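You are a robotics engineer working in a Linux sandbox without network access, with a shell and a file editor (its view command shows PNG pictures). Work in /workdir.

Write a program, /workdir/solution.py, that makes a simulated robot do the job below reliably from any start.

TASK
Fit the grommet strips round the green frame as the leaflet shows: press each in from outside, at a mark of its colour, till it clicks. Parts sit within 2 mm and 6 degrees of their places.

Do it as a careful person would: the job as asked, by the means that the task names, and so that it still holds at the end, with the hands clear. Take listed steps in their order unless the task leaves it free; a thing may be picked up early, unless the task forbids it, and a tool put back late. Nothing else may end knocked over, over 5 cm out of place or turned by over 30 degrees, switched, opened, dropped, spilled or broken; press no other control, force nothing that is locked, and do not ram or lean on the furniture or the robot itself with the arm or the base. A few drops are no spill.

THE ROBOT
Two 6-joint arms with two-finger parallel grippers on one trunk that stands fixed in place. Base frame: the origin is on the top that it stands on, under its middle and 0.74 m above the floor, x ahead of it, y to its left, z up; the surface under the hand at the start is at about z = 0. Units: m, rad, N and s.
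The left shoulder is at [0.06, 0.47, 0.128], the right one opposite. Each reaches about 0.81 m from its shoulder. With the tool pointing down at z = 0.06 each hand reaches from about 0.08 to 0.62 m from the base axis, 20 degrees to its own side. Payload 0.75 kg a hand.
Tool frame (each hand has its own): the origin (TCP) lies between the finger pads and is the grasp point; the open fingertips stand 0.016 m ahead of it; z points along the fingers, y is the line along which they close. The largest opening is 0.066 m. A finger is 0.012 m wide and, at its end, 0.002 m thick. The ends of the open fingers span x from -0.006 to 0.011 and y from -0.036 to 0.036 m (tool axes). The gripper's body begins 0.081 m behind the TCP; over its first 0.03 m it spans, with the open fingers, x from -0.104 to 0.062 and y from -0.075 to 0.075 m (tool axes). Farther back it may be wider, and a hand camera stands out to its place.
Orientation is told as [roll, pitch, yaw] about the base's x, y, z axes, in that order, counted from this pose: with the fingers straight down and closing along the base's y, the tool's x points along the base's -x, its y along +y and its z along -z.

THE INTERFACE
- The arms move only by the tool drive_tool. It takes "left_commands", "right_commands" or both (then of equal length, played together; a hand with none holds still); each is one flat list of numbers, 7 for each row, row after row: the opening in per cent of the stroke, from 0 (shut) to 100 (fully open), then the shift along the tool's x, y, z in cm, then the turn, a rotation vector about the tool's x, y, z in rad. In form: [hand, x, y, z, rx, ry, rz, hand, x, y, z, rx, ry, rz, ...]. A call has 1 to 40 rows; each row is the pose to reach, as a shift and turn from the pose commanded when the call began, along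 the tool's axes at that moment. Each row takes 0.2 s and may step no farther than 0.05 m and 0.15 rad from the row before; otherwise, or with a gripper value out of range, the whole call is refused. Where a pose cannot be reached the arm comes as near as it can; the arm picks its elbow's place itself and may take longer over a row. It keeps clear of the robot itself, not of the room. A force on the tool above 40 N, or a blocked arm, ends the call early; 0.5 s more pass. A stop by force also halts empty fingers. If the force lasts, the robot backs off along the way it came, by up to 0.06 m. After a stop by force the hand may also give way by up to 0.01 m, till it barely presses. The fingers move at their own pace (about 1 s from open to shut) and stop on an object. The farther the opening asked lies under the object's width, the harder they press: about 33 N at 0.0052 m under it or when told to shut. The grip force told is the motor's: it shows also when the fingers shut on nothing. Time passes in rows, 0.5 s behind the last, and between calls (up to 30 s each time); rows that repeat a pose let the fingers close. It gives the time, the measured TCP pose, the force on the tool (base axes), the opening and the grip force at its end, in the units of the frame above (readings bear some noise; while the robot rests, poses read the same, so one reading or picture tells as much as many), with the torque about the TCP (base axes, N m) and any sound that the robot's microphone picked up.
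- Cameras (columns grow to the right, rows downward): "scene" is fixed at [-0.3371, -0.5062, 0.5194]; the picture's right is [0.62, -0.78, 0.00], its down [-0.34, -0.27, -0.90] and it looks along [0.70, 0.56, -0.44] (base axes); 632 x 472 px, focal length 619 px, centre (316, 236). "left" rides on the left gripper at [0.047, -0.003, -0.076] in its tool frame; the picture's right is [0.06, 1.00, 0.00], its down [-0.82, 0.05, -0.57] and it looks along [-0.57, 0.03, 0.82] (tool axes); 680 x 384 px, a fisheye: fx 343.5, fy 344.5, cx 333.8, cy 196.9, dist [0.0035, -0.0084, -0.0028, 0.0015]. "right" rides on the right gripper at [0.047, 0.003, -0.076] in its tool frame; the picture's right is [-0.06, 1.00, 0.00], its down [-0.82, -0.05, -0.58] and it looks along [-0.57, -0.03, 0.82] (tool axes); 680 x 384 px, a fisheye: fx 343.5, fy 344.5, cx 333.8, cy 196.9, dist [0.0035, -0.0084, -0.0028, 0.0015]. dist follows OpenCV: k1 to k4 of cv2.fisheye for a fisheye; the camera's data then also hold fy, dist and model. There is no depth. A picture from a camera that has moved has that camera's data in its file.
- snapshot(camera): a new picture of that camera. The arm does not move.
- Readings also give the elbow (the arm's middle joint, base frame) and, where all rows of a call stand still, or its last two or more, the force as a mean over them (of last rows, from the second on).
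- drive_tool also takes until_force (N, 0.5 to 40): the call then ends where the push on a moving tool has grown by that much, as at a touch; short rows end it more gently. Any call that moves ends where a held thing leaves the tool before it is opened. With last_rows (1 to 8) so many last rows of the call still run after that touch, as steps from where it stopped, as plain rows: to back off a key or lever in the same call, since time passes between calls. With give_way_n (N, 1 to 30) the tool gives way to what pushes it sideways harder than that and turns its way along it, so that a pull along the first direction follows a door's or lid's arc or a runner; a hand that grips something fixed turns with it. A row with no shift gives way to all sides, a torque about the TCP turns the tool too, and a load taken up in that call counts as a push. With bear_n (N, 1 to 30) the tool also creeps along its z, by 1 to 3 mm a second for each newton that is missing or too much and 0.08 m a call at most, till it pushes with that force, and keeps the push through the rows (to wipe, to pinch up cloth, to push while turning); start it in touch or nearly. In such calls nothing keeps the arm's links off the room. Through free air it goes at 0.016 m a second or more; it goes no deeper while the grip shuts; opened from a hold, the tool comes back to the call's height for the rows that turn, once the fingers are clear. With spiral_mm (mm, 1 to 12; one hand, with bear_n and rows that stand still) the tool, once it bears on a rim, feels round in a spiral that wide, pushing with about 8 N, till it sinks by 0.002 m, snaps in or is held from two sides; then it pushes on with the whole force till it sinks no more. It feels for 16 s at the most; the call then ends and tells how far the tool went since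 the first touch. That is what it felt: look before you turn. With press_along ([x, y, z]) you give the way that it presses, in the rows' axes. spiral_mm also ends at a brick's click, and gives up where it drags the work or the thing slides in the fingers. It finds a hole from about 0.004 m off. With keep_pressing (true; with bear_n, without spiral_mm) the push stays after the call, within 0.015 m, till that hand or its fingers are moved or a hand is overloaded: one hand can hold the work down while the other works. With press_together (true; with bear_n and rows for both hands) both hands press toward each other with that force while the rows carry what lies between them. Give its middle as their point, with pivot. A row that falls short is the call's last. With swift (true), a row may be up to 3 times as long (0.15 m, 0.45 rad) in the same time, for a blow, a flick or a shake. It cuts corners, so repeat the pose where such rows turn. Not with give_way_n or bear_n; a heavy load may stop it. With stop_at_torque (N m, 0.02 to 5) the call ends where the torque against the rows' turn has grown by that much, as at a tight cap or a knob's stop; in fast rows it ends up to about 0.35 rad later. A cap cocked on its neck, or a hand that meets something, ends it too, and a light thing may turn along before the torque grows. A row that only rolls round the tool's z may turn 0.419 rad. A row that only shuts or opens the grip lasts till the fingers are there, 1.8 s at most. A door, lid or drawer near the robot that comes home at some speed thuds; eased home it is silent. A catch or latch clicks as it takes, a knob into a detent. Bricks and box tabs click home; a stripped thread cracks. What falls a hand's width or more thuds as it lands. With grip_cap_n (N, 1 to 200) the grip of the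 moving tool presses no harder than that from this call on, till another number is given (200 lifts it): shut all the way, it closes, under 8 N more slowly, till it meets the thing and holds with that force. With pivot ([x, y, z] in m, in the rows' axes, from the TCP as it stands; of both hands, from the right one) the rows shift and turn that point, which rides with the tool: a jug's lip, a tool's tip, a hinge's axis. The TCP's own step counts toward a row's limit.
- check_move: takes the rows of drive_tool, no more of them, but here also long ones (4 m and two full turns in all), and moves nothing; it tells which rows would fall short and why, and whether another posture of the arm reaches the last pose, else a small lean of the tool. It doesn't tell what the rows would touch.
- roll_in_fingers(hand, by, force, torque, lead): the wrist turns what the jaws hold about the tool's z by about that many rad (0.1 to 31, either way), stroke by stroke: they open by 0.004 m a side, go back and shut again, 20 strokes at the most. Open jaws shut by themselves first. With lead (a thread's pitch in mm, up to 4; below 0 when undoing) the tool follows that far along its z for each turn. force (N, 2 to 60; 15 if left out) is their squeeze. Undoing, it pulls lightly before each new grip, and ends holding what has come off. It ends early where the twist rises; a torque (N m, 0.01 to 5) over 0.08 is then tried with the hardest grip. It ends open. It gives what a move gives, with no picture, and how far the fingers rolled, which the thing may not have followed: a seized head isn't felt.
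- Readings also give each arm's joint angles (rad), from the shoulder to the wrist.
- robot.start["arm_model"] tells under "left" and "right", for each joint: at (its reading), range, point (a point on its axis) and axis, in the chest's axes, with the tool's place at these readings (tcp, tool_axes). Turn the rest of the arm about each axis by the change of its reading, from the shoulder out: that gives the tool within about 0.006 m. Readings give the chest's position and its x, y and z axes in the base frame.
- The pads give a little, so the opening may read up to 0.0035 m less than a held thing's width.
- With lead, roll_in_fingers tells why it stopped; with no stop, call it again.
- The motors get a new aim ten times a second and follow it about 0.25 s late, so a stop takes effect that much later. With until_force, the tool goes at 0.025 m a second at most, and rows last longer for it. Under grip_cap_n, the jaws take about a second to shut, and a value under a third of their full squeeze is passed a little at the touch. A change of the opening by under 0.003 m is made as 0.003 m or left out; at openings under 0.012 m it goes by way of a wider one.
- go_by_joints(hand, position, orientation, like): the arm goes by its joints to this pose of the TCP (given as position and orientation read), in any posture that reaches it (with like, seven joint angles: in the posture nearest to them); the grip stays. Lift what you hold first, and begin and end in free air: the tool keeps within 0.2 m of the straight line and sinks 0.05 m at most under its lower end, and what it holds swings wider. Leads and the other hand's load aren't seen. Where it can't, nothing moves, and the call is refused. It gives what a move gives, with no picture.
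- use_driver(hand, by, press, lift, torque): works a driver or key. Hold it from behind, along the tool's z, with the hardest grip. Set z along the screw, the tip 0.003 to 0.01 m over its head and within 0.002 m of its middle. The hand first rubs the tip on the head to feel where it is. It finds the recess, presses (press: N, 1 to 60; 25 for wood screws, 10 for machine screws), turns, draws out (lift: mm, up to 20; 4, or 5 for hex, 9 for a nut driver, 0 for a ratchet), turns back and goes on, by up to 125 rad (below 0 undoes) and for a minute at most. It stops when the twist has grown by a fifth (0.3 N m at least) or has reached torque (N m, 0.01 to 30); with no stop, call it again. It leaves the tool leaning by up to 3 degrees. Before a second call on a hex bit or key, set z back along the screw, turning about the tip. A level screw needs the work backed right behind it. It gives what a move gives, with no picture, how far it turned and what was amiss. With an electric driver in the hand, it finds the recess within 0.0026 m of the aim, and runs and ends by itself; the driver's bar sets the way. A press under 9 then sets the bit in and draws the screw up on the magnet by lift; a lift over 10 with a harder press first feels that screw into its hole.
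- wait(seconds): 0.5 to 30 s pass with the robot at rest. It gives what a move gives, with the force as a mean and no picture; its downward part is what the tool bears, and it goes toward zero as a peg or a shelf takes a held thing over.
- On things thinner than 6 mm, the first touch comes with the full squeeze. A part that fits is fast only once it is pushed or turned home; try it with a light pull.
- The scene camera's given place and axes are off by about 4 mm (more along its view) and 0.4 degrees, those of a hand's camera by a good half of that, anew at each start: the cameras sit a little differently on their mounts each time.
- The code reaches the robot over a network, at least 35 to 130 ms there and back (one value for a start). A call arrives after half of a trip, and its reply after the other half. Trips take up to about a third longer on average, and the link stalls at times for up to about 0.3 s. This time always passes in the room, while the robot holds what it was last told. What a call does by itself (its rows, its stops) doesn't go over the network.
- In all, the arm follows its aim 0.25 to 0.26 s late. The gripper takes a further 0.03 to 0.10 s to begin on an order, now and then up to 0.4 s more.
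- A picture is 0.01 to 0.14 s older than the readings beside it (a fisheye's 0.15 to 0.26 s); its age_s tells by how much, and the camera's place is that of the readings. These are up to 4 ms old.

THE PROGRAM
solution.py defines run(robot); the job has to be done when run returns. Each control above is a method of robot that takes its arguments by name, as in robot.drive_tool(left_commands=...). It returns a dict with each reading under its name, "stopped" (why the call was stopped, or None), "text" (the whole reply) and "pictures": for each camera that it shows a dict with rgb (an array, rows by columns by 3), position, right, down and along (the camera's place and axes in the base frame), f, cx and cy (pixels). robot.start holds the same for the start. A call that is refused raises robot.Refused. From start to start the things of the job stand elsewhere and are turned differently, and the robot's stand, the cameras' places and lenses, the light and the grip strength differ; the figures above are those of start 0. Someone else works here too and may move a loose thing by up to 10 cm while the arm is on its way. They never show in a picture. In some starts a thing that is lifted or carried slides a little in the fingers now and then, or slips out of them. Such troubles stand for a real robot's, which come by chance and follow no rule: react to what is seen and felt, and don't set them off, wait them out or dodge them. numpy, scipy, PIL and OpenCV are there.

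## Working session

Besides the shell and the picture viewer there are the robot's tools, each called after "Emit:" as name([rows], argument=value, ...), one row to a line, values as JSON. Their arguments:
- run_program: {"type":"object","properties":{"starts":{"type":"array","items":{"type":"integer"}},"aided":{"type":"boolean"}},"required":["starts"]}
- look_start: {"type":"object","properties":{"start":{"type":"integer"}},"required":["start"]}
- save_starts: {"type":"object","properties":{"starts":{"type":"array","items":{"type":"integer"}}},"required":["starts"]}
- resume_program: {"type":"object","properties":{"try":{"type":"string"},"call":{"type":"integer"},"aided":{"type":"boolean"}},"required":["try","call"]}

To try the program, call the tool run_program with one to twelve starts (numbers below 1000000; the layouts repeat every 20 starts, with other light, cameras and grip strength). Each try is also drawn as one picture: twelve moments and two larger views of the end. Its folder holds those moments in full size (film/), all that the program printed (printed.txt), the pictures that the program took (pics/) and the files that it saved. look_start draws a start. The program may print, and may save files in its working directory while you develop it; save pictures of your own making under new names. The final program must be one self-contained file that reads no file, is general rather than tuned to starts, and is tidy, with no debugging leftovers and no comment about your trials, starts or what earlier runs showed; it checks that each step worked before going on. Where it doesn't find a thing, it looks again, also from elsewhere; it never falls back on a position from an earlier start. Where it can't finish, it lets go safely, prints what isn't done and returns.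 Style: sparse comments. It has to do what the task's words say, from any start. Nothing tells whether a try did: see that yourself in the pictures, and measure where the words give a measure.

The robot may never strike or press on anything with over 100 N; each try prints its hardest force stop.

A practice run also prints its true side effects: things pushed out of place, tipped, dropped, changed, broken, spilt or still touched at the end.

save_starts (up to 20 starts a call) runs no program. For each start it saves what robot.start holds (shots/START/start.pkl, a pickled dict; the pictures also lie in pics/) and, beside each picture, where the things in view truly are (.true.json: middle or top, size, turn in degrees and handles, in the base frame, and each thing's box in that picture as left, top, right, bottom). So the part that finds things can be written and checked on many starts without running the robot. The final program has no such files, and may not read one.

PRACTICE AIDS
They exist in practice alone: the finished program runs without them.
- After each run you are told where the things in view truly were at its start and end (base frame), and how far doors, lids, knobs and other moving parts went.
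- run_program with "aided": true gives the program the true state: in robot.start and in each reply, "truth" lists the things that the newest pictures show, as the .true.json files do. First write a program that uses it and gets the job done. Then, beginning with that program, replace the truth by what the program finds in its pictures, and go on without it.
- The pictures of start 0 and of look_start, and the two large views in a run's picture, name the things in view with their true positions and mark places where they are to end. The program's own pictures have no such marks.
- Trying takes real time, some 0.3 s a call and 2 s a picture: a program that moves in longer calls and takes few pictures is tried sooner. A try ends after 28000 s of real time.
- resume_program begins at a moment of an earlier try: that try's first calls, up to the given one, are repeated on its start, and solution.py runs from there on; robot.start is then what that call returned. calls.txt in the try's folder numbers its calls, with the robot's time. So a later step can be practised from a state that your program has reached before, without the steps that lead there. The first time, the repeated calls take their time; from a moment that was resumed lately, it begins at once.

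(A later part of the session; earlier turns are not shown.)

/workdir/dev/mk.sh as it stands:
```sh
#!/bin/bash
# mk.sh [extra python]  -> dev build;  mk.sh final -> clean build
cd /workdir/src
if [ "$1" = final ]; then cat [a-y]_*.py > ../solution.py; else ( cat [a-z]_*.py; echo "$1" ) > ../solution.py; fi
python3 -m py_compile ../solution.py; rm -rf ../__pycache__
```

```bash
cd /workdir; cat src/e_job.py
```

```text
# ---------------------------------------------------------------- grips

def lattice(*axes):
    return np.array(list(itertools.product(*axes)), float)


# Points on the closed fingers, and on the gripper's rail, the block before it and the camera behind it.
FINGERS = np.array([(x, side * (2 + 0.45 * h), -h) for h in np.arange(0, 97, 8.0) for side in (1, -1)
                    for x in np.linspace(-5 - 0.37 * h, 5 + 0.21 * h, 4)])
BODY = np.vstack([lattice(np.linspace(-42, 36, 7), np.linspace(-75, 75, 13), (-97, -127)),
                  lattice(np.linspace(-107, -54, 5), np.linspace(-28, 28, 5), (-100, -150)),
                  lattice((35, 48, 61), (-20, -7, 7, 20), (-86, -115))])


def racket_distance(points):
    """Least distance of points, in the frame's axes, from its head, its shaft and the vise."""
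    x, y, z = points.T
    return min(RING.distance(points).min() - 5, np.where(y > 120, np.hypot(x, z) - 5, 99).min(),
               np.max([np.abs(x) - 50, np.abs(y - 220) - 40, z - 15], 0).min())


def grip_in_strip(kind, lean):
    """The fingertips on an upright strip's ends, so far back that they stay off the frame."""
    R = downward(0, lean)
    z = -2.6 + 2 * TIP_HALF_WIDTH * max(0.0, np.sin(-lean))
    at_top = SHAPE[kind].sag + np.interp(lean, (-0.15, 0.12, 0.45), (-1.0, 0.2, 0.4))
    corner = np.array([at_top - (HALF_HEIGHT - z) * np.tan(FRONT_SLOPE + lean), 0, z])
    return pose(corner + TIP_HALF_WIDTH * R[:, 0], R)


def attitude(strip):
    """Heading of the strip, and how far its pegs point below that."""
    ahead = unit(np.cross(strip[:3, 1], Z))
    return angle_about(Z, X, ahead), np.arctan2(-strip[2, 0], strip[:3, 0] @ ahead)


def both_ways_up(strip):
    return sorted((strip, strip @ pose(R=turned(0, 0, np.pi))), key=lambda T: abs(attitude(T)[1]))


def alike(a, b, mm):
    return np.linalg.norm(to_vector(inverse(a) @ b) / [mm, mm, mm, 0.25, 0.25, 0.25]) < 1


def underside(strip, kind):
    return apply(strip, SHAPE[kind].corners)[:, 2].min()


def fingertip_corners(tip):
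    return apply(tip, np.outer([-1, 1], X) * TIP_HALF_WIDTH)


def low_corner_at(point, R):
    """The hand's pose with the lower corner of its fingertips at the point."""
    return pose(point + TIP_HALF_WIDTH * R[:, 0] * (1 if R[2, 0] > 0 else -1), R)


def grip_on(strip, kind, lean):
    """The hand's pose on a resting strip; the lean is counted from the strip's own upright."""
    floor = underside(strip, kind)
    if abs(attitude(strip)[1]) >= 0.7:
        middle = apply(strip, X * (SHAPE[kind].sag - THICKNESS / 2))
        return low_corner_at(np.r_[middle[:2], floor + 0.5], strip[:3, :3] @ downward(0, lean))
    tip = strip @ grip_in_strip(kind, lean)
    return shifted(tip, Z * max(0.0, floor + 2.0 - fingertip_corners(tip)[:, 2].min()))


def pinch_in_seat(kind, R, height):
    """The fingers astride frame and strip, with a corner between two pegs, whose tips stand out."""
    toward_high_corner = np.sign(R[1, 0]) * (1 if R[2, 0] > 0 else -1)
    return low_corner_at(np.array([1.2, -toward_high_corner * (1.3 + kind % 2 * PITCH / 2), height]), R)


def lean_of(held):
    """The hand's lean against a strip, from the strip's pose in the hand."""
    return np.arctan2(-held[2, 0], -held[2, 2])


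def rubbing_rise(held):
    """How far a hand that leans over the frame rises as the pegs rub."""
    return np.interp(lean_of(held), (0.3, 0.5), (0, 1.0))


def finger_lead(held, kind):
    """How far the fingers' front edges stand ahead of their best place on the strip."""
    lean = np.clip(lean_of(held), -1, 1)
    return (inverse(held) - grip_in_strip(kind, lean))[:3, 3] @ turned(0, FRONT_SLOPE + lean) @ X


def well_held(held, kind, leeway=0.0):
    """Whether the grip is deep enough, and the fingers will not meet the frame before the pegs are in."""
    lean, lead = lean_of(held), finger_lead(held, kind) / (1 + 0.6 * leeway)
    return (fingertip_corners(inverse(held))[:, 2].min() < 1.5 + leeway and lean > -0.33 - 0.1 * leeway
            and np.interp(lean, (0.1, 0.3), (-1.7, -1.1)) < lead < np.interp(lean, (-0.1, 0.2), (1.7, 0.7)))


# ---------------------------------------------------------------- the job

HEADINGS = sorted(np.arange(-6, 6) * np.pi / 6, key=abs)


class Strip:
    """A loose strip; the higher its rank, the surer it is there and the sooner it is taken."""

    def __init__(self, kind, where, rank):
        self.kind, self.pose, self.rank = kind, where, rank
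        self.span = 2 * HALF_LENGTH[kind]

    def points(self):
        return apply(self.pose, SHAPE[self.kind].corners)


class Job:
    LEANS = (-0.15, -0.25, -0.05, 0.05, 0.15, 0.22, 0.29, 0.36, 0.43, 0.5, 0.57)
    NUDGES = ((0, 0), (0, 0.5), (0, 1.1), (0, -0.6), (0, 1.7), (0.7, 0.3), (-0.7, 0.3), (0, -1.2))

    # Depth aimed at, force and rise of each push, and the range of gaps at which it is made.
    PUSHES = ([(7, 5, rise, 7.2, 10) for rise in (0, 0.7, -0.7)] + [(1.5, 2, 0, -9, 7.2)]
              + [(2, 5, 0, 3.5, 7.2), (2, 5, -0.5, 4, 7.2), (2, 5, 0.5, 4, 7.2)])

    def __init__(self, robot):
        self.belief = Belief()
        self.left, self.right = self.arms = [Arm(robot, side, self.belief) for side in ("left", "right")]
        self.loose, self.board, self.entered = [], [], []
        self.misses = []  # spots where a strip was not seen from close by, or not caught
        self.shallow = []  # places where a grip kept the pegs from going in far enough
        self.hole_heights = []  # arm, place and how high the arm took itself to be with the pegs in
        self.knows_frame = False
        self.leaflet_foot = 165.0  # how far it stands at least behind the frame's middle

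    def use(self, arm):
        for other in self.arms:
            if other is not arm:
                other.park()

    def seat(self, k):
        return self.belief.frame() @ RING.seat(k)

    # Room round the hand.

    def room(self, tip, opening, fingers=True):
        """Distance from the frame and its jig, the table, the leaflet and the robot's stand."""
        spread_out = FINGERS + np.outer(np.sign(FINGERS[:, 1]), Y) * opening / 2
        body = apply(tip, BODY)
        world = np.vstack([body, apply(tip, spread_out)]) if fingers else body
        local = apply(inverse(self.belief.frame()), world)
        (x, y, _), height = local.T, world[:, 2]
        if ((np.abs(x) < 65) & (np.abs(y - 95) < 188) & (height < 9)).any():
            return -1.0
        return min(racket_distance(local), body[:, 2].min() - 15,
                   np.maximum(self.leaflet_foot + 0.45 * height - x, -300 - y).min(),
                   (np.hypot(*world.T[:2]) - np.interp(height, (90, 105), (48, 24))).min())

    def leaflet_is_behind(self, points, by):
        to_frame = inverse(self.belief.frame())
        self.leaflet_foot = max([self.leaflet_foot] + [apply(to_frame, point)[0] + by for point in points])

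    def can_descend(self, arm, tip, opening, margin=6):
        heights = np.arange(0, Arm.TRAVEL_HEIGHT - tip[2, 3], 16)
        return (all(arm.solve(shifted(tip, Z * h), margin / 75) is not None for h in heights[[0, -1]])
                and all(self.room(shifted(tip, Z * h), opening) > margin for h in heights))

    def crowded(self, strip, tip, opening):
        """Whether the fingers would meet another loose strip."""
        others = [other.points() for other in self.loose if other is not strip]
        x, y, z = apply(inverse(tip), np.vstack(others + [np.zeros((0, 3))])).T
        return ((np.abs(x) < 7 - 0.37 * z) & (np.abs(y) < opening / 2 + 5 - 0.45 * z)).any()

    # Looking.

    def look(self, arm, need_frame=False, leeway=0.0):
        """Takes a picture and learns from it what it shows of the frame and of a held strip."""
        picture, camera = arm.picture()
        if arm.load:
            self.see_held(arm, picture, leeway)
        if not self.see_frame(arm, picture, camera, need_frame) and need_frame:
            self.knows_frame = False
            raise Trouble("the frame is not seen where it was")
        return picture, camera()

    def hidden(self, arm, picture, frame):
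        """The pixels in which fingers and strips cover the frame."""
        mask = np.zeros_like(picture.fingers)
        for kind, k in self.entered:
            picture.draw_strip(mask, frame @ RING.seat(k) @ pose(-X), kind)
        if arm.load:
            picture.draw_strip(mask, arm.tip_in_camera @ arm.held, arm.load.kind)
        return cv2.dilate(mask, np.ones((7, 7))) | picture.fingers

    def see_frame(self, arm, picture, camera, insist):
        def view(state):
            return inverse(camera(state)) @ self.belief.frame(state)

        guess = view(self.belief.state)
        hidden = self.hidden(arm, picture, guess)
        if frame_edges(picture, hidden, guess, 2)[4].sum() < (10 if insist else 70):
            return False
        slope = self.belief.slope(view)
        for slack in (0, 4) if insist else (0,):
            fit = frame_fit(picture, hidden, guess, slope @ self.belief.loosened(slack) @ slope.T, slack > 0)
            if fit and (fit.share > 0.8 or slack or not insist):
                self.belief.loosen_frame(slack)
                self.belief.absorb(view, slope, fit)
                return True
        return False

    def see_held(self, arm, picture, leeway):
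        """Updates the held strip's pose, if it has shifted by more than `leeway` pixels."""
        view, guess = StripView(picture, arm.load.kind), arm.tip_in_camera @ arm.gripped
        fit = view.fit(guess, spread(1.0, 0.5, 1.0, 0.015, 0.04, 0.015))
        if fit.share < 0.7:
            seeds = [guess @ pose(R=turned(0, pitch)) for pitch in np.arange(-0.6, 0.61, 0.15)]
            fits = view.search(seeds, 22, lambda T: spread(1.5, 0.5, 1.5, 0.015, 0.08, 0.015))
            slid = max(fits, key=lambda r: r[0] + 0.35 * r[1].share)[1]
            if slid.share > fit.share + 0.15:
                fit, arm.gripped = slid, inverse(arm.tip_in_camera) @ slid.pose
        if fit.share < 0.4:
            raise Trouble("the strip is not seen between the fingers")
        now, before = (picture.project(T, view.shape.corners) for T in (fit.pose, arm.tip_in_camera @ arm.held))
        if np.linalg.norm(now - before, axis=1).max() > leeway:
            arm.held = inverse(arm.tip_in_camera) @ fit.pose

    def looks_entered(self, arm, picture, k):
        """Whether the strip has neither turned in the fingers nor pushed the frame before it."""
        strip = arm.tip_in_camera @ arm.held
        pushed = strip @ pose(X * PEG_LENGTH) @ inverse(RING.seat(k))
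        fit = frame_fit(picture, self.hidden(arm, picture, pushed), pushed, spread(1, 1, 1, 0.002, 0.002, 0.004), False)
        if fit and fit.share > 0.75:
            return False
        view = StripView(picture, arm.load.kind)
        points, _, _, offset, weight = view.edges(strip, 6)
        return np.average(np.abs(offset) < 4.5, weights=weight * ~view.shape.on_peg(points) + 1e-6) > 0.55

    def looks_shallow(self, arm, picture, k):
        """Whether the pegs are seen to be in so little that the strip would tip out when it is let go."""
        strip, to_frame = arm.tip_in_camera @ arm.held, inverse(RING.seat(k))
        hidden = self.hidden(arm, picture, strip @ pose(X * 2) @ to_frame)

        def measure(seat, reach):
            points, *rest = frame_edges(picture, hidden, seat @ to_frame, reach)
            return apply(to_frame, points), *rest

        prior = spread(2, 0.5, 0.4, 0.01, 0.03, 0.01)
        fit = max((Fit(picture, strip @ pose(X * gap), prior, measure, (5, 3, 2)) for gap in (1, 2.5, 4)),
                  key=lambda fit: fit.support * fit.share)
        return fit.share > 0.7 and fit.support > 3 and (inverse(strip) @ fit.pose)[0, 3] > 3.2

    def see_strips(self, picture, camera, kinds, least=SURE):
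        found = []
        for kind in kinds:
            for place in strip_blobs(picture, camera, kind):
                if self.in_sight(camera[:3, 3], place) and self.misses_at(place) < 4:
                    where, likeness = resting_strip(picture, camera, kind, place, 0.0, 5)
                    if likeness > least and self.on_open_table(where[:3, 3]):
                        found.append(Strip(kind, where, likeness))
        return found

    def in_sight(self, eye, place, margin=3):
        return racket_distance(apply(inverse(self.belief.frame()), np.linspace(eye, place, 60))) > margin

    def on_open_table(self, place):
        x, y, _ = apply(inverse(self.belief.frame()), place)
        return x < 200 and np.hypot(*place[:2]) > 45 and not (abs(x) < 45 and 180 < y < 260)

    def misses_at(self, place):
        return sum(np.linalg.norm((place - miss)[:2]) < 12 for miss in self.misses)

    def note(self, strips):
        for strip in strips:
            self.loose = [other for other in self.loose if other.kind != strip.kind
                          or np.linalg.norm((other.pose - strip.pose)[:2, 3]) > 16] + [strip]

    def view_from(self, arm, x, y, z, yaw):
        self.use(arm)
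        arm.travel(pose([x, y, z], downward(yaw)))

    def find_frame(self):
        views = [(self.left, 320, 110, 0), (self.left, 260, 200, -0.5), (self.right, 320, -90, 0.8),
                 (self.left, 400, 200, -0.5), (self.right, 340, -250, 0)]
        for arm, x, y, yaw in views:
            arm.opening = STROKE
            self.view_from(arm, x, y, 235, yaw)
            picture, camera = arm.picture()
            frame = search_frame(picture, camera())
            if frame is not None:
                self.belief.place_frame(frame)
                self.knows_frame = self.see_frame(arm, picture, camera, True)
                if self.knows_frame:
                    return
        raise Trouble("the frame was not found")

    def learn_arm(self, arm, places):
        """Looks at the frame from over these places, so that the arm's errors become known."""
        self.use(arm)
        seen = 0
        for k, height in places:
            seat = self.seat(k)
            arm.travel(seat @ pose([-10, 0, height], downward(0, -0.15)))
            picture, camera = arm.picture()
            seen += self.see_frame(arm, picture, camera, False)
        if seen < 2 or not arm.knows_fingertips:
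            raise Trouble(f"the {arm.side} camera does not make out the frame and the fingers")

    def survey(self, kinds, enough, least=SURE):
        """Looks the table over, view by view, until enough strips are known."""
        left, right = self.arms
        views = [(right, 250, -230, 0), (right, 370, -230, 0), (right, 190, -90, 0.3), (right, 350, -70, 0.3),
                 (right, 300, -90, 1.6), (right, 190, -250, -0.5), (right, 330, -380, 0), (right, 470, -300, 0),
                 (left, 290, 110, -0.3), (left, 390, 130, -0.3), (left, 170, 120, -0.3), (left, 330, 230, -1.6),
                 (left, 220, 200, -1.6), (left, 400, 260, -0.8), (left, 220, 260, 0.3), (left, 330, 130, 1.2)]
        for arm, x, y, yaw in views:
< truncated lines 312-398 >
...ownward(yaw, lean), 3.4 - 4.5 * abs(lean)
        raise Trouble("no arm reaches over the strip")

    # Handling.

    def spot_again(self, arm, strip):
        """The strip's pose and likeness in a new picture."""
        where, likeness = resting_strip(*self.look(arm), strip.kind, strip.pose[:3, 3], attitude(strip.pose)[0], 42)
        return max(both_ways_up(where), key=lambda T: (T * strip.pose)[:3, :3].sum()), likeness

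    def close_look(self, strip, approach, grip):
        """The strip's pose, or None; where the hand's shadow leaves it in doubt, it is viewed from higher up."""
        sightings = [strip.pose]
        for up in (18, 45, 75):
            approach.come(grip(up))
            where, likeness = self.spot_again(approach.arm, strip)
            if likeness > (FAINT if any(alike(seen, where, 6) for seen in sightings) else CLEAR):
                return where
            sightings.append(where)
        return None

    def missed(self, arm, strip):
        self.loose.remove(strip)
        self.misses.append(strip.pose[:3, 3])
        self.search_round(arm, strip.kind, strip.pose[:3, 3])

    def search_round(self, arm, kind, place):
        """Looks down on the table round a place where a strip has gone missing."""
        known = [strip.pose[:2, 3] for strip in self.loose if strip.kind == kind]
        for yaw, back in ((0, 0), (0, 70), (0, -70), (1.5, 0), (-1.5, 0)):
            heading = yaw + angle_about(Z, X, place - arm.chain.shoulder)
            self.view_from(arm, *(place - turned(heading) @ X * (20 + back))[:2], 135, heading)
            found = [strip for strip in self.see_strips(*self.look(arm), [kind])
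                     if np.linalg.norm(strip.pose[:2, 3] - place[:2]) < 150
                     and all(np.linalg.norm(strip.pose[:2, 3] - other) > 16 for other in known)]
            self.note(found)
            for strip in found:
                strip.rank += 0.5
            if found:
                return

    def pick(self, strip, ways):
        """Takes the strip by its ends, unless it turns out to lie otherwise than planned."""
        plan = self.plan_grip(strip, ways) if strip.rank > SURE else None
        if plan is None:
            return self.rescue(strip)
        arm, strip.pose, lean = plan
        self.use(arm)

        def grip(up):
            return shifted(grip_on(strip.pose, strip.kind, lean), Z * up)

        arm.opening = strip.span + 14
        arm.travel(grip(30))
        approach = Approach(arm, grip(15), grip(0))
        planned = strip.pose
        for _ in range(2):
            where = self.close_look(strip, approach, grip)
            if where is None:
                if self.misses_at(strip.pose[:3, 3]):  # it has been found on this spot once more from afar
                    break
                return self.missed(arm, strip)
            strip.pose = where
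            if not alike(planned, where, 14):
                return
            if np.linalg.norm((arm.tip() - grip(0))[:2, 3]) < 5:
                break
        approach.settle(grip(15), 1.0)
        approach.land(grip(0))
        arm.grip(0)
        if not arm.grips(strip):
            arm.grip(strip.span + 14)
            return self.missed(arm, strip)
        self.loose.remove(strip)
        held = inverse(arm.tip()) @ strip.pose
        arm.load = strip
        arm.held = arm.gripped = pose(held[:3, 3] * [1, 0, 1], downward(0, lean_of(held)).T)
        arm.lift(strip.pose[2, 3] + 25)
        self.look(arm)

    def rescue(self, strip):
        """Takes a strip that lies awkwardly anyhow, and moves it to the bare table."""
        self.loose.remove(strip)
        if strip.rank > 1:
            self.leaflet_is_behind(strip.points(), 6)
        arm, tip, opening = self.plan_rescue(strip)
        self.use(arm)
        arm.opening = opening
        arm.travel(tip @ pose(-Z * 70))
        arm.follow([arm.near(tip @ pose(-Z * back)) for back in (50, 32)])
        approach = Approach(arm, tip @ pose(-Z * 18), tip)
        approach.settle(tip @ pose(-Z * 20), 1.5)
        (where, likeness), place = self.spot_again(arm, strip), strip.pose[:3, 3]
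        moved = (Strip(strip.kind, where, likeness).points() - strip.points()).mean(0) * (likeness > FAINT)
        eye = (arm.tip() @ inverse(arm.tip_in_camera))[:3, 3]
        gone = likeness <= FAINT and strip.rank > SURE and self.in_sight(eye, place, 10)
        if not gone and np.linalg.norm(moved) < 14:
            tip, strip.pose = shifted(tip, moved), shifted(strip.pose, moved)
            approach.settle(tip @ pose(-Z * 18), 1.5)
            approach.advance(tip)
            arm.grip(0)
        arm.follow([arm.near(tip @ pose(-Z * back)) for back in (20, 35, 50, 70)], step=12.0)
        if 1.5 < arm.width() < opening - 4:
            place, tip = self.plan_drop(arm, strip, tip)
            arm.travel(shifted(tip, Z * 25))
            approach = Approach(arm, shifted(tip, Z * 12), tip)
            approach.come(shifted(tip, Z * 16))
            approach.advance(tip)
        arm.grip(opening)
        self.search_round(arm, strip.kind, place)

    def plan_drop(self, arm, strip, grip):
        """A spot on the bare table, and the hand's pose that leaves the strip there fit to be taken by its ends."""
        heading = attitude(both_ways_up(strip.pose)[0])[0]
        foot = pose([*strip.pose[:2, 3], underside(strip.pose, strip.kind)], turned(heading))
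        for spot, yaw in itertools.product(self.free_spots(), HEADINGS):
            tip = pose(spot, turned(yaw)) @ inverse(foot) @ grip
            outcomes = (Strip(strip.kind, pose(spot + Z * HALF_HEIGHT, turned(yaw + off)), 1) for off in (-0.4, 0.4))
            if self.can_descend(arm, tip, 50) and all(self.plan_grip(outcome, []) for outcome in outcomes):
                return spot, tip
        raise Trouble("there is no free spot to put the strip down")

    def put_down(self, arm, ways):
        strip = arm.load
        down, upright = self.plan_relay(arm, ways)
        arm.travel(shifted(down @ inverse(arm.held), Z * 28))
        with contextlib.suppress(Trouble):
            self.look(arm)
        tip = down @ inverse(arm.held)
        approach = Approach(arm, shifted(tip, Z * 12), tip)
        approach.come(shifted(tip, Z * 18))
        approach.advance(shifted(tip, Z * -2.0))
        arm.load, strip.pose, strip.rank = None, upright, 2.0
        self.note([strip])
        arm.grip(strip.span + 14)
        arm.lift(40)

    def fetch(self, kind, k):
        """Gets a strip into a hand, held so that it can go in at the place; gives that arm."""
        ways = self.ways_to_insert(kind, k)
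        for _ in range(10):
            arm = next((arm for arm in self.arms if arm.load), None)
            if arm is None:
                for least in (SURE, DOUBTFUL):
                    if not any(strip.kind == kind for strip in self.loose):
                        self.survey([kind], 1, least)
                strips = [strip for strip in self.loose if strip.kind == kind]
                if not strips:
                    raise Missing(f"no loose {COLOUR[kind]} strip was found")
                self.pick(max(strips, key=lambda strip: strip.rank), ways)
            elif arm.load.kind == kind and well_held(arm.held, kind) and self.insertion_fits(arm, arm.held, k, 0.04):
                return arm
            else:
                self.put_down(arm, ways)
        raise Trouble("the strip could not be taken in a good grip")

    def insert(self, arm, k):
        """Slides the pegs into their holes and lets go."""
        kind = arm.load.kind
        pegs = SHAPE[kind].tips.mean(0)

        def in_line():
            return (self.seat(k) @ inverse(arm.held))[:3, :3]

        def hand(x, y=0.0, z=0.0):
            return pose(apply(self.seat(k), pegs + [x, y, z]) - axes @ apply(arm.held, pegs), axes)

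        self.left.clicked = self.right.clicked = False
        axes, eye = in_line(), inverse(arm.tip_in_camera @ arm.held)[:3, 3]
        arm.travel(hand(22 + 34 * eye[0] / eye[2], 0, 34))
        self.look(arm, True)
        axes = in_line()
        arm.follow([arm.near(hand(-24, 0, 32)), arm.reach(hand(-26))])
        approach = Approach(arm, hand(-13), hand(-2))
        approach.come(hand(-18))
        nearby = [z for other, place, z in self.hole_heights if other is arm and abs(place - k) < 7]
        height, pushes_in = (0.15 + 0.6 * nearby[-1] if nearby else 0.45) - 0.6 * rubbing_rise(arm.held), 0
        for nudge in self.NUDGES + np.array([0, height]):
            for _ in range(4):
                aimed = hand(-13, *nudge)
                approach.come(aimed)
                self.look(arm, True, leeway=1.5)
                if not well_held(arm.held, kind, 1.0):
                    raise Trouble("the strip has slid in the fingers")
                tips = apply(arm.held, SHAPE[kind].tips)
                if (np.abs(rotation_vector(axes.T @ in_line())) > [0.015, 0.04, 0.025]).any():
                    axes = in_line()
                elif approach.miss(hand(-13, *nudge), tips) < 1.0 and approach.miss(aimed, tips) < 1.2:
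                    break
            if self.push_in(approach, lambda x: hand(x, *nudge)) < 4:
                pushes_in, picture = pushes_in + 1, arm.picture()[0]
                if pushes_in > 3 or self.looks_entered(arm, picture, k):
                    if self.shallow.count(k) > 3 or not self.looks_shallow(arm, picture, k):
                        self.hole_heights.append((arm, k, apply(arm.tip() @ arm.held, pegs)[2] - FRAME_HEIGHT))
                        return self.let_go(approach, k)
                    self.shallow.append(k)
                    approach.come(hand(-16))
                    raise Trouble("the pegs do not go far enough in with this grip")
            approach.come(hand(-16))
        raise Trouble("the pegs did not find their holes")

    def let_go(self, approach, k):
        arm = approach.arm
        self.entered.append((arm.load.kind, k))
        opening, arm.load = arm.load.span + 18, None
        arm.grip(opening)
        here, out = arm.tip(), -self.seat(k)[:3, 0]
        arm.follow([arm.near(shifted(here, 3 * out + Z * up)) for up in (10, 24)], approach.trim, step=8.0)

    def push_in(self, approach, hand):
        """Pushes lightly, so as not to shift the jig, and gives the gap that is left."""
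        gap = approach.advance(hand(-6)) + 6
        lower = Z * rubbing_rise(approach.arm.held)
        for depth, force, rise, narrowest, widest in self.PUSHES:
            if narrowest < gap < widest and approach.miss(hand(-gap)) < 2.5:
                gap = approach.press(shifted(hand(-depth), -lower), force, rise) + depth
        approach.relax()
        self.belief.loosen_frame(0.4)
        return gap if approach.miss(hand(-gap)) < 2.5 else np.inf

    def press_home(self, kind, k):
        """Squeezes the strip against the frame from outside until it clicks."""
        arm, R, height = self.plan_pinch(kind, k)
        self.use(arm)

        def hand(z):
            return self.seat(k) @ pinch_in_seat(kind, R, z)

        arm.opening, empty = 32, 0
        arm.travel(hand(26), FRAME_HEIGHT + 30 if np.hypot(*(arm.tip() - hand(0))[:2, 3]) < 45 else Arm.TRAVEL_HEIGHT)
        for _ in range(6):
            if self.left.clicked or self.right.clicked:
                return
            approach = Approach(arm, hand(14), hand(0))
            approach.come(hand(17))
            self.look(arm, True)
            approach.settle(hand(15), 1.0)
            approach.land(hand(height))
            arm.grip(0)
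            width = arm.width()
            arm.grip(32)
            self.belief.loosen_frame(0.7)
            arm.lift(FRAME_HEIGHT + 24)
            # A wide grip has borne on the pegs' tips, a narrow one has slipped off or found no strip.
            height += 0.8 if width > 12 else -1.5
            empty += width < 9.3
            if empty == 2 and not arm.clicked:
                self.entered.remove((kind, k))
                self.search_round(arm, kind, self.seat(k)[:3, 3])
                raise Trouble("the strip has fallen out of its holes")
        if not arm.clicked:
            raise Trouble("the strip did not click")

    def clear_hands(self, ways):
        """Backs off, puts down what is held, and looks for a strip that has left the fingers."""
        for arm in self.arms:
            here = arm.tip()
            local = apply(inverse(self.belief.frame()), here[None, :3, 3])
            if RING.distance(local)[0] < 22 and arm.load:
                arm.follow([arm.near(shifted(here, -(here @ arm.held)[:3, 0] * 16))], step=6.0)
            elif not arm.load and arm.opening == 0:
                arm.grip(max(arm.width() + 12, 32))
            if local[0, 2] < -20 and racket_distance(local * [1, 1, 0]) < 30:
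                arm.follow([arm.near(here @ pose(-Z * back)) for back in (20, 45, 70)], step=12.0)
            arm.lift(Arm.TRAVEL_HEIGHT)
            if arm.load:
                arm.grip(0)
                if arm.width() > 1.5:
                    self.put_down(arm, ways)
                else:
                    kind, arm.load, arm.opening = arm.load.kind, None, STROKE
                    self.search_round(arm, kind, here[:3, 3])

    def fit_strip(self, kind, k):
        for _ in range(12):
            try:
                if not self.knows_frame:
                    self.find_frame()
                if (kind, k) not in self.entered:
                    self.insert(self.fetch(kind, k), k)
                self.press_home(kind, k)
                return True
            except SETBACKS as trouble:
                print(f"The {COLOUR[kind]} strip for hole {k}: {trouble}.")
                if isinstance(trouble, Missing):
                    return False
            for _ in range(3):
                with contextlib.suppress(*SETBACKS):
                    self.clear_hands(self.ways_to_insert(kind, k))
                    break
        return False

    def prepare(self):
        self.find_frame()
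        self.learn_arm(self.left, ((-17.5, 110), (-23, 60), (-4, 60), (12.5, 60)))
        self.learn_arm(self.right, ((-29, 110), (35, 60), (-23, 60)))
        self.survey(list(COLOUR), len(RING.mark_arcs))
        self.board = [strip.pose[:3, 3] for strip in self.loose]
        self.leaflet_is_behind(self.board, 35)

    def finish(self):
        with contextlib.suppress(*SETBACKS):
            self.clear_hands([])
        for arm in self.arms:
            with contextlib.suppress(Trouble):
                arm.park()


def run(robot):
    job, to_do = Job(robot), PLACES
    for _ in range(3):
        try:
            job.prepare()
        except SETBACKS as trouble:
            print(f"Getting ready: {trouble}.")
        else:
            for _ in range(2):
                to_do = [place for place in to_do if not job.fit_strip(*place)]
            break
    job.finish()
    for kind, k in to_do:
        print(f"Not done: the {COLOUR[kind]} strip at hole {k}.")
```

```bash
cd /workdir; sed -i 's/for _ in range(10):/for _ in range(14):/' src/e_job.py; dev/mk.sh final; wc -l solution.py; awk 'length>120' solution.py | wc -l; python3 -m pyflakes solution.py 2>&1 | head; sed -n 308,402p src/e_job.py
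```

```text
1715 solution.py
0
python3.13: No module named pyflakes
                 (right, 300, -90, 1.6), (right, 190, -250, -0.5), (right, 330, -380, 0), (right, 470, -300, 0),
                 (left, 290, 110, -0.3), (left, 390, 130, -0.3), (left, 170, 120, -0.3), (left, 330, 230, -1.6),
                 (left, 220, 200, -1.6), (left, 400, 260, -0.8), (left, 220, 260, 0.3), (left, 330, 130, 1.2)]
        for arm, x, y, yaw in views:
            self.view_from(arm, x, y, 150, yaw)
            self.note(self.see_strips(*self.look(arm), kinds, least))
            if sum(strip.kind in kinds for strip in self.loose) >= enough:
                return

    # Planning.

    def insertion_fits(self, arm, held, k, spare):
        poses = [self.seat(k) @ pose([x, 0, z]) @ inverse(held) for x, z in ((-26, 26), (-26, 0), (0, 0))]
        return all(arm.solve(T, spare) is not None and self.room(T, 0, False) > 0 for T in poses)

    def ways_to_insert(self, kind, k):
        """Arms and leans that serve this place, the best first."""
        def cost(way):
            arm, lean = way
            bend = arm.reach(self.seat(k) @ grip_in_strip(kind, lean))[2] - arm.chain.straight
            return abs(lean + 0.15) + max(0, lean - 0.3) + max(0, 0.9 - bend) + 0.35 * (arm is self.left)

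        for spare in (0.12, 0.06):
            ways = [(arm, lean) for arm in self.arms for lean in self.LEANS
                    if self.insertion_fits(arm, inverse(grip_in_strip(kind, lean)), k, spare)]
            if ways:
                return sorted(ways, key=cost)
        raise Trouble("no arm reaches the place")

    def plan_grip(self, strip, ways):
        """An arm, the strip's way up and a lean to take it by its ends: one of the ways if it can be."""
        turns = [T for T in both_ways_up(strip.pose) if abs(attitude(T)[1]) < 2.1]
        direct = [(arm, turns[0], lean) for arm, lean in ways if abs(lean + attitude(turns[0])[1]) < 0.7]
        others = [(arm, T, lean - attitude(T)[1]) for arm in self.arms[::-1] for T in turns
                  for lean in np.arange(-0.75, 0.56, 0.1)]
        for arm, T, lean in direct + sorted(others, key=lambda other: abs(other[2] + 0.15)):
            tip = grip_on(T, strip.kind, lean)
            if self.can_descend(arm, tip, strip.span + 14) and not self.crowded(strip, tip, strip.span + 14):
                return arm, T, lean
        return None

    def plan_rescue(self, strip):
        """The arm, pose and opening with the most room to take the strip anyhow, along the fingers."""
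        points = strip.points()
        middle = np.r_[(points.max(0) + points.min(0))[:2] / 2, points[:, 2].min() + 1.5]
        options = []
        for yaw, lean in itertools.product(np.arange(16) * np.pi / 8, (0, -0.3, 0.3, -0.55, 0.55, -0.75, 0.7)):
            R = downward(yaw, lean)
            tip = shifted(low_corner_at(middle, R), -R[:, 0] * [1, 1, 0] * 2.5 * np.sign(R[2, 0] - 1e-9))
            opening = np.ptp(points @ R[:, 1]) + 14
            room = min(self.room(tip @ pose(-Z * back), opening) for back in range(0, 71, 14))
            merit = min(room, 10) - 3 * abs(lean) - 6 * self.crowded(strip, tip, opening) - opening / 20
            options += [(merit, arm, tip, opening) for arm in self.arms if room > 0]
        for _, arm, tip, opening in sorted(options, key=lambda option: -option[0]):
            if arm.solve(tip, 0.08) is not None and self.can_descend(arm, tip @ pose(-Z * 70), opening, 3):
                return arm, tip, opening
        raise Trouble("the strip lies where no hand can take it")

    def free_spots(self):
        """Places on the bare table that both arms reach, the roomiest first."""
        spots = np.array([(x, y, 0.0) for x in range(110, 470, 18) for y in range(-160, 160, 18)])
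        local = apply(inverse(self.belief.frame()), spots)
        taken = np.array(self.board + self.misses + [strip.pose[:3, 3] for strip in self.loose] + [np.zeros(3)])
        free = np.min([np.hypot(*local.T[:2]) - 120, np.hypot(*spots.T[:2]) - 110, 100 - local[:, 0],
                       np.linalg.norm(spots[:, None] - taken, axis=2).min(1) - 35]
                      + [2 * (600 - np.hypot(*(spots - arm.chain.shoulder).T[:2])) for arm in self.arms], 0)
        return [spots[i] for i in np.argsort(-free) if free[i] > 12]

    def plan_relay(self, arm, ways):
        """A pose on the bare table where this arm can leave its strip and the inserting arm take it."""
        kind, opening = arm.load.kind, arm.load.span + 14
        pitch = np.clip(lean_of(arm.held), -0.62, 0.5) - lean_of(arm.held)
        choices = []
        for spot, yaw in itertools.product(self.free_spots(), HEADINGS):
            down = pose(spot, turned(yaw, pitch))
            choices.append((shifted(down, -Z * underside(down, kind)), pose(spot + Z * HALF_HEIGHT, turned(yaw))))
        demands = [*itertools.product((14, 9), ways[:3]), *itertools.product((7,), ways + [(arm, -0.15)])]
        for margin, (taker, lean) in demands:
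            for down, upright in choices:
                if (self.can_descend(taker, grip_on(upright, kind, lean), opening, margin)
                        and self.can_descend(arm, down @ inverse(arm.held), opening, margin)):
                    return down, upright
        raise Trouble("there is no free spot to put the strip down")

    def plan_pinch(self, kind, k):
        ways = [(abs(abs(lean) - 0.4) + 0.06 * (lean > 0) + 0.25 * arm.parked, arm, yaw, lean) for arm in self.arms
                for yaw in (np.pi / 2, -np.pi / 2) for lean in np.arange(-0.5, 0.51, 0.1)]
        for _, arm, yaw, lean in sorted(ways, key=lambda way: way[0]):
            poses = [self.seat(k) @ pinch_in_seat(kind, downward(yaw, lean), z) for z in (-2, 26)]
            if all(arm.solve(T, 0.1) is not None and self.room(T, 0, False) > 5 for T in poses):
                return arm, downward(yaw, lean), 3.4 - 4.5 * abs(lean)
        raise Trouble("no arm reaches over the strip")

    # Handling.
```

```bash
cd /workdir; cat src/a_geometry.py src/c_chain.py
```

```text
"""Fits the grommet strips round the racket frame. Lengths are in mm, angles in rad."""

import contextlib
import itertools

import cv2
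import numpy as np
from scipy import linalg, ndimage

RED, YELLOW, BLACK = 2, 3, 4  # a kind of strip goes by its number of pegs
COLOUR = {RED: "red", YELLOW: "yellow", BLACK: "black"}
# The leaflet's order. A place is counted in holes from the throat, plus on the far side.
PLACES = ([(BLACK, k) for k in (23, 29, 35, -35, -29, -23)]
          + [(YELLOW, k) for k in (17.5, 12.5, -17.5, -12.5)]
          + [(RED, k) for k in (8, 4, -8, -4)])

PITCH = 9.416
FRAME_HEIGHT = 85.0
HALF_LENGTH = {RED: 8.51, YELLOW: 13.33, BLACK: 17.92}
HALF_HEIGHT, THICKNESS, BEND = 5.0, 4.0, 0.0087
PEG_LENGTH, PEG_RADIUS = 9.6, 1.58
UPRIGHT, ON_PEGS, ON_BACK = 0.0, 0.405, -np.pi / 2

STROKE = 66.0
TIP_HALF_WIDTH, FRONT_SLOPE = 4.9, 0.349
X, Y, Z = np.eye(3)


class Trouble(Exception):
    """A step did not work."""


class Missing(Trouble):
    """A strip is nowhere to be seen."""


SETBACKS = (Trouble, cv2.error, ValueError, ArithmeticError)  # the last three from a fit that goes astray


# ---------------------------------------------------------------- geometry

def rotation(vector):
    return cv2.Rodrigues(np.asarray(vector, float))[0]


def rotation_vector(R):
    w = np.array([R[2, 1] - R[1, 2], R[0, 2] - R[2, 0], R[1, 0] - R[0, 1]]) / 2
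    size = np.linalg.norm(w) + 1e-15
    return w / size * np.arctan2(size, (np.trace(R) - 1) / 2)


def pose(position=(0, 0, 0), R=np.eye(3)):
    T = np.eye(4)
    T[:3, :3], T[:3, 3] = R, position
    return T


def from_vector(v):
    return pose(v[:3], rotation(v[3:]))


def to_vector(T):
    return np.r_[T[:3, 3], rotation_vector(T[:3, :3])]


def inverse(T):
    return pose(-T[:3, :3].T @ T[:3, 3], T[:3, :3].T)


def apply(T, points):
    return points @ T[:3, :3].T + T[:3, 3]


def shifted(T, by):
    return pose(T[:3, 3] + by, T[:3, :3])


def unit(v):
    return v / (np.linalg.norm(v, axis=-1, keepdims=True) + 1e-12)


def orthonormal(columns):
    u, _, v = np.linalg.svd(np.array(columns, float).T)
    return u @ v


def turned(yaw, pitch=0.0, roll=0.0):
    return rotation(Z * yaw) @ rotation(Y * pitch) @ rotation(X * roll)


def downward(yaw, lean=0.0, roll=0.0):
    """Axes of a hand that points down; a lean below zero tips it to its camera's side."""
    return turned(yaw, lean, roll) @ np.diag([-1.0, 1.0, -1.0])


def angle_about(axis, a, b):
    a, b = a - axis * (a @ axis), b - axis * (b @ axis)
    return np.arctan2(axis @ np.cross(a, b), a @ b)


def wrap(angle):
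    return (angle + np.pi) % (2 * np.pi) - np.pi


# ---------------------------------------------------------------- the parts

class Ring:
    """The frame's head, about its middle, y toward the throat; `arc` runs from the throat."""

    half_width, half_height, roundness = 3.295, 4.818, 2.72
    mark_height = 5.53
    mark_arcs = np.array([k * PITCH for _, k in PLACES])
    mark_halves = np.array([{RED: 6.43, YELLOW: 11.22, BLACK: 15.93}[n] for n, _ in PLACES])
    eyelet_arcs = np.array([(k + i - (n - 1) / 2) * PITCH for n, k in PLACES for i in range(n)])
    eyelet_depth = 3.15

    def __init__(self):
        bearing = np.linspace(-np.pi, np.pi, 2001)
        r = self.radius(bearing)
        self.line = np.c_[r * np.sin(bearing), r * np.cos(bearing), 0 * r]
        length = np.r_[0, np.cumsum(np.linalg.norm(np.diff(self.line, axis=0), axis=1))]
        self.arcs = length - length[1000]
        self.tangents = unit(np.gradient(self.line, axis=0))
        self.half_round = self.arcs[-1]

    @staticmethod
    def radius(bearing):
        terms = (113.351, 7.462, -0.719, -0.127, -0.093)
        return sum(c * np.cos(2 * i * bearing) for i, c in enumerate(terms))

    def at(self, arc):
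        """Centre line, tangent and outward normal."""
        centre, tangent = (np.stack([np.interp(arc, self.arcs, c) for c in table.T], -1)
                           for table in (self.line, self.tangents))
        return centre, tangent, np.cross(Z, tangent)

    def outline(self, arc, side, eye):
        centre, _, out = self.at(arc)
        view = centre - eye
        a = -view[:, 2] * side * self.half_width
        b = (view * out).sum(1) * side * self.half_height
        power = self.roundness / (self.roundness - 1)
        norm = (np.abs(a) ** power + np.abs(b) ** power) ** (1 / power)
        a, b = (np.sign(v) * np.abs(v / norm) ** (power - 1) for v in (a, b))
        return centre + a[:, None] * out * self.half_width + np.outer(b, Z) * self.half_height

    def seat(self, k):
        """Pose of a strip that is home at place k."""
        centre, _, out = self.at(k * PITCH)
        out = unit(out)
        return pose(centre + 3.5 * out, np.c_[-out, np.cross(Z, -out), Z])

    def distance(self, points):
        """From the centre line."""
        x, y, z = points.T
        return np.hypot(np.hypot(x, y) - self.radius(np.arctan2(x, y)), z)


class StripShape:
    """A strip about the middle of its inner face, x along the pegs and y along its length."""

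    def __init__(self, kind):
        self.half = HALF_LENGTH[kind]
        self.sag = BEND * self.half ** 2 / 2
        y = (np.arange(kind) - (kind - 1) / 2) * PITCH
        self.roots = np.c_[BEND * y * y / 2, y, 0 * y]
        self.tips = self.roots + X * PEG_LENGTH
        self.sections = np.array([[self.plate(u, v, w) for v in (0, 1) for w in (-1, 1)]
                                  for u in np.linspace(-1, 1, 5)])
        self.corners = np.vstack([self.sections.reshape(-1, 3), self.tips - Z * PEG_RADIUS])
        self.sides = np.array([(self.plate(u, v, w), unit(Y + X * BEND * u * self.half), X * (1 - 2 * v), Z * w)
                               for u in np.linspace(-0.86, 0.86, 5 * kind)
                               for v in (0, 1) for w in (-1, 1)])
        self.ends = np.array([(self.plate(u, v, w), X) for u in (-1, 1)
                              for v in (0.35, 0.65) for w in (-1, 1)]
                             + [(self.plate(u, v, w), Z) for u in (-1, 1)
                                for v in (0, 1) for w in (-0.6, -0.2, 0.2, 0.6)])

    def plate(self, along, back, up):
        y = along * self.half
        return np.array([BEND * y * y / 2 - back * THICKNESS, y, up * HALF_HEIGHT])

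    def on_peg(self, points):
        return points[:, 0] > self.sag + 0.2

    def peg_rims(self, eye, angles):
        """Points and tangents on the outline of the pegs' round ends."""
        centre = self.tips - X * PEG_RADIUS
        view = unit(centre - eye)
        across = unit(np.cross(view, X))[:, None]
        ahead = np.cross(across, view[:, None])
        sin, cos = np.sin(angles)[None, :, None], np.cos(angles)[None, :, None]
        return centre[:, None] + PEG_RADIUS * (across * sin + ahead * cos), across * cos - ahead * sin

    def pieces(self, eye):
        """Point sets whose convex hulls make up the strip as seen from the eye."""
        rims = self.peg_rims(eye, np.linspace(-np.pi, np.pi, 12, endpoint=False))[0]
        shanks = rims[:, [3, 9]] - X * (PEG_LENGTH - PEG_RADIUS)
        return (np.concatenate([self.sections[:-1], self.sections[1:]], 1),
                np.concatenate([rims, shanks], 1))

    def edges(self, eye, with_ends):
        """Points and tangents of all edges that may lie on the outline."""
        rims, tangents = self.peg_rims(eye, np.array([-np.pi / 2, np.pi / 2, -0.8, -0.3, 0.3, 0.8]))
        shanks = (rims[:, :2, None] - np.outer(np.linspace(0.4, 7.2, 7), X)).reshape(-1, 3)
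        # A face that is seen at a grazing angle mirrors the table, so its edges mislead.
        facing = np.einsum("ij,ikj->ik", unit(eye - self.sides[:, 0]), self.sides[:, 2:])
        plate = self.sides[(np.abs(facing - 0.13) > 0.13).all(1), :2]
        plate = np.vstack([plate, self.ends]) if with_ends else plate
        return (np.vstack([plate[:, 0], rims[:, 2:].reshape(-1, 3), shanks]),
                np.vstack([plate[:, 1], tangents[:, 2:].reshape(-1, 3), np.tile(X, (len(shanks), 1))]))


RING = Ring()
SHAPE = {kind: StripShape(kind) for kind in COLOUR}


# ---------------------------------------------------------------- kinematics

class Chain:
    """Waist, shoulder, elbow and a wrist whose three axes meet."""

    joints = [0, 1, 3, 4, 5, 6]

    def __init__(self, start, side):
        model = start["arm_model"][side]
        chest = pose(np.array(start["chest position"]) * 1000, orthonormal(start["chest axes"]))
        self.home = np.array(model["at"])[self.joints]
        self.limits = np.array(model["range"])[self.joints]
        self.points = apply(chest, np.array(model["point"])[self.joints] * 1000)
        self.axes = unit(np.array(model["axis"])[self.joints]) @ chest[:3, :3].T
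        self.tool = chest @ pose(np.array(model["tcp"]) * 1000, orthonormal(model["tool_axes"]))
        self.shoulder, self.elbow, self.wrist = self.points[[1, 2, 4]]
        self.wrist_in_tool = apply(inverse(self.tool), self.wrist)
        self.straight = self.home[2] - angle_about(self.axes[2], self.elbow - self.shoulder, self.wrist - self.elbow)

    def links(self, q):
        T, links = np.eye(4), []
        for axis, point, angle in zip(self.axes, self.points, q - self.home):
            R = rotation(axis * angle)
            T = T @ pose(point - R @ point, R)
            links.append(T)
        return links

    def forward(self, q):
        return self.links(q)[-1] @ self.tool

    def inverse(self, T):
        return self.closed_form(T @ inverse(self.forward(self.closed_form(T))) @ T)

    def closed_form(self, T):
        a, change = self.axes, np.zeros(6)
        wrist = apply(T, self.wrist_in_tool) - self.shoulder
        upper, fore = self.elbow - self.shoulder, self.wrist - self.elbow
        change[0] = angle_about(a[0], upper + fore, wrist)
        cos = (wrist @ wrist - upper @ upper - fore @ fore) / (2 * np.linalg.norm(upper) * np.linalg.norm(fore))
        change[2] = np.arccos(np.clip(cos, -1, 1)) - angle_about(a[2], upper, fore)
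        waist, elbow = rotation(a[0] * change[0]), rotation(a[2] * change[2])
        change[1] = angle_about(a[1], upper + elbow @ fore, waist.T @ wrist)
        R = (waist @ rotation(a[1] * change[1]) @ elbow).T @ T[:3, :3] @ self.tool[:3, :3].T
        change[4] = np.arccos(np.clip(a[3] @ R @ a[5], -1, 1)) - angle_about(a[4], a[3], a[5])
        pitch = rotation(a[4] * change[4])
        change[3] = angle_about(a[3], pitch @ a[5], R @ a[5])
        change[5] = angle_about(a[5], a[4], (rotation(a[3] * change[3]) @ pitch).T @ R @ a[4])
        return wrap(self.home + change)

    def levers(self, q, point):
        """How far the point moves for a turn of each joint."""
        links = self.links(q)
        return np.array([np.cross(T[:3, :3] @ axis, point - apply(T, centre))
                         for T, axis, centre in zip(links, self.axes, self.points)])

    def moments(self, q):
        """The weight's moment about shoulder and elbow, roughly, in N m."""
        links = self.links(q)
        centres = [apply(links[1], (self.shoulder + self.elbow) / 2), apply(links[2], (self.elbow + self.wrist) / 2),
                   apply(links[5] @ self.tool, -130 * Z)]
        out = np.cross(links[0][:3, :3] @ self.axes[1], Z)
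        upper, fore, hand = np.array(centres) @ out
        shoulder, elbow = self.shoulder @ out, apply(links[1], self.elbow) @ out
        return 0.0098 * np.abs([0.8 * upper + 0.7 * fore + hand - 2.5 * shoulder, 0.7 * fore + hand - 1.7 * elbow])
```

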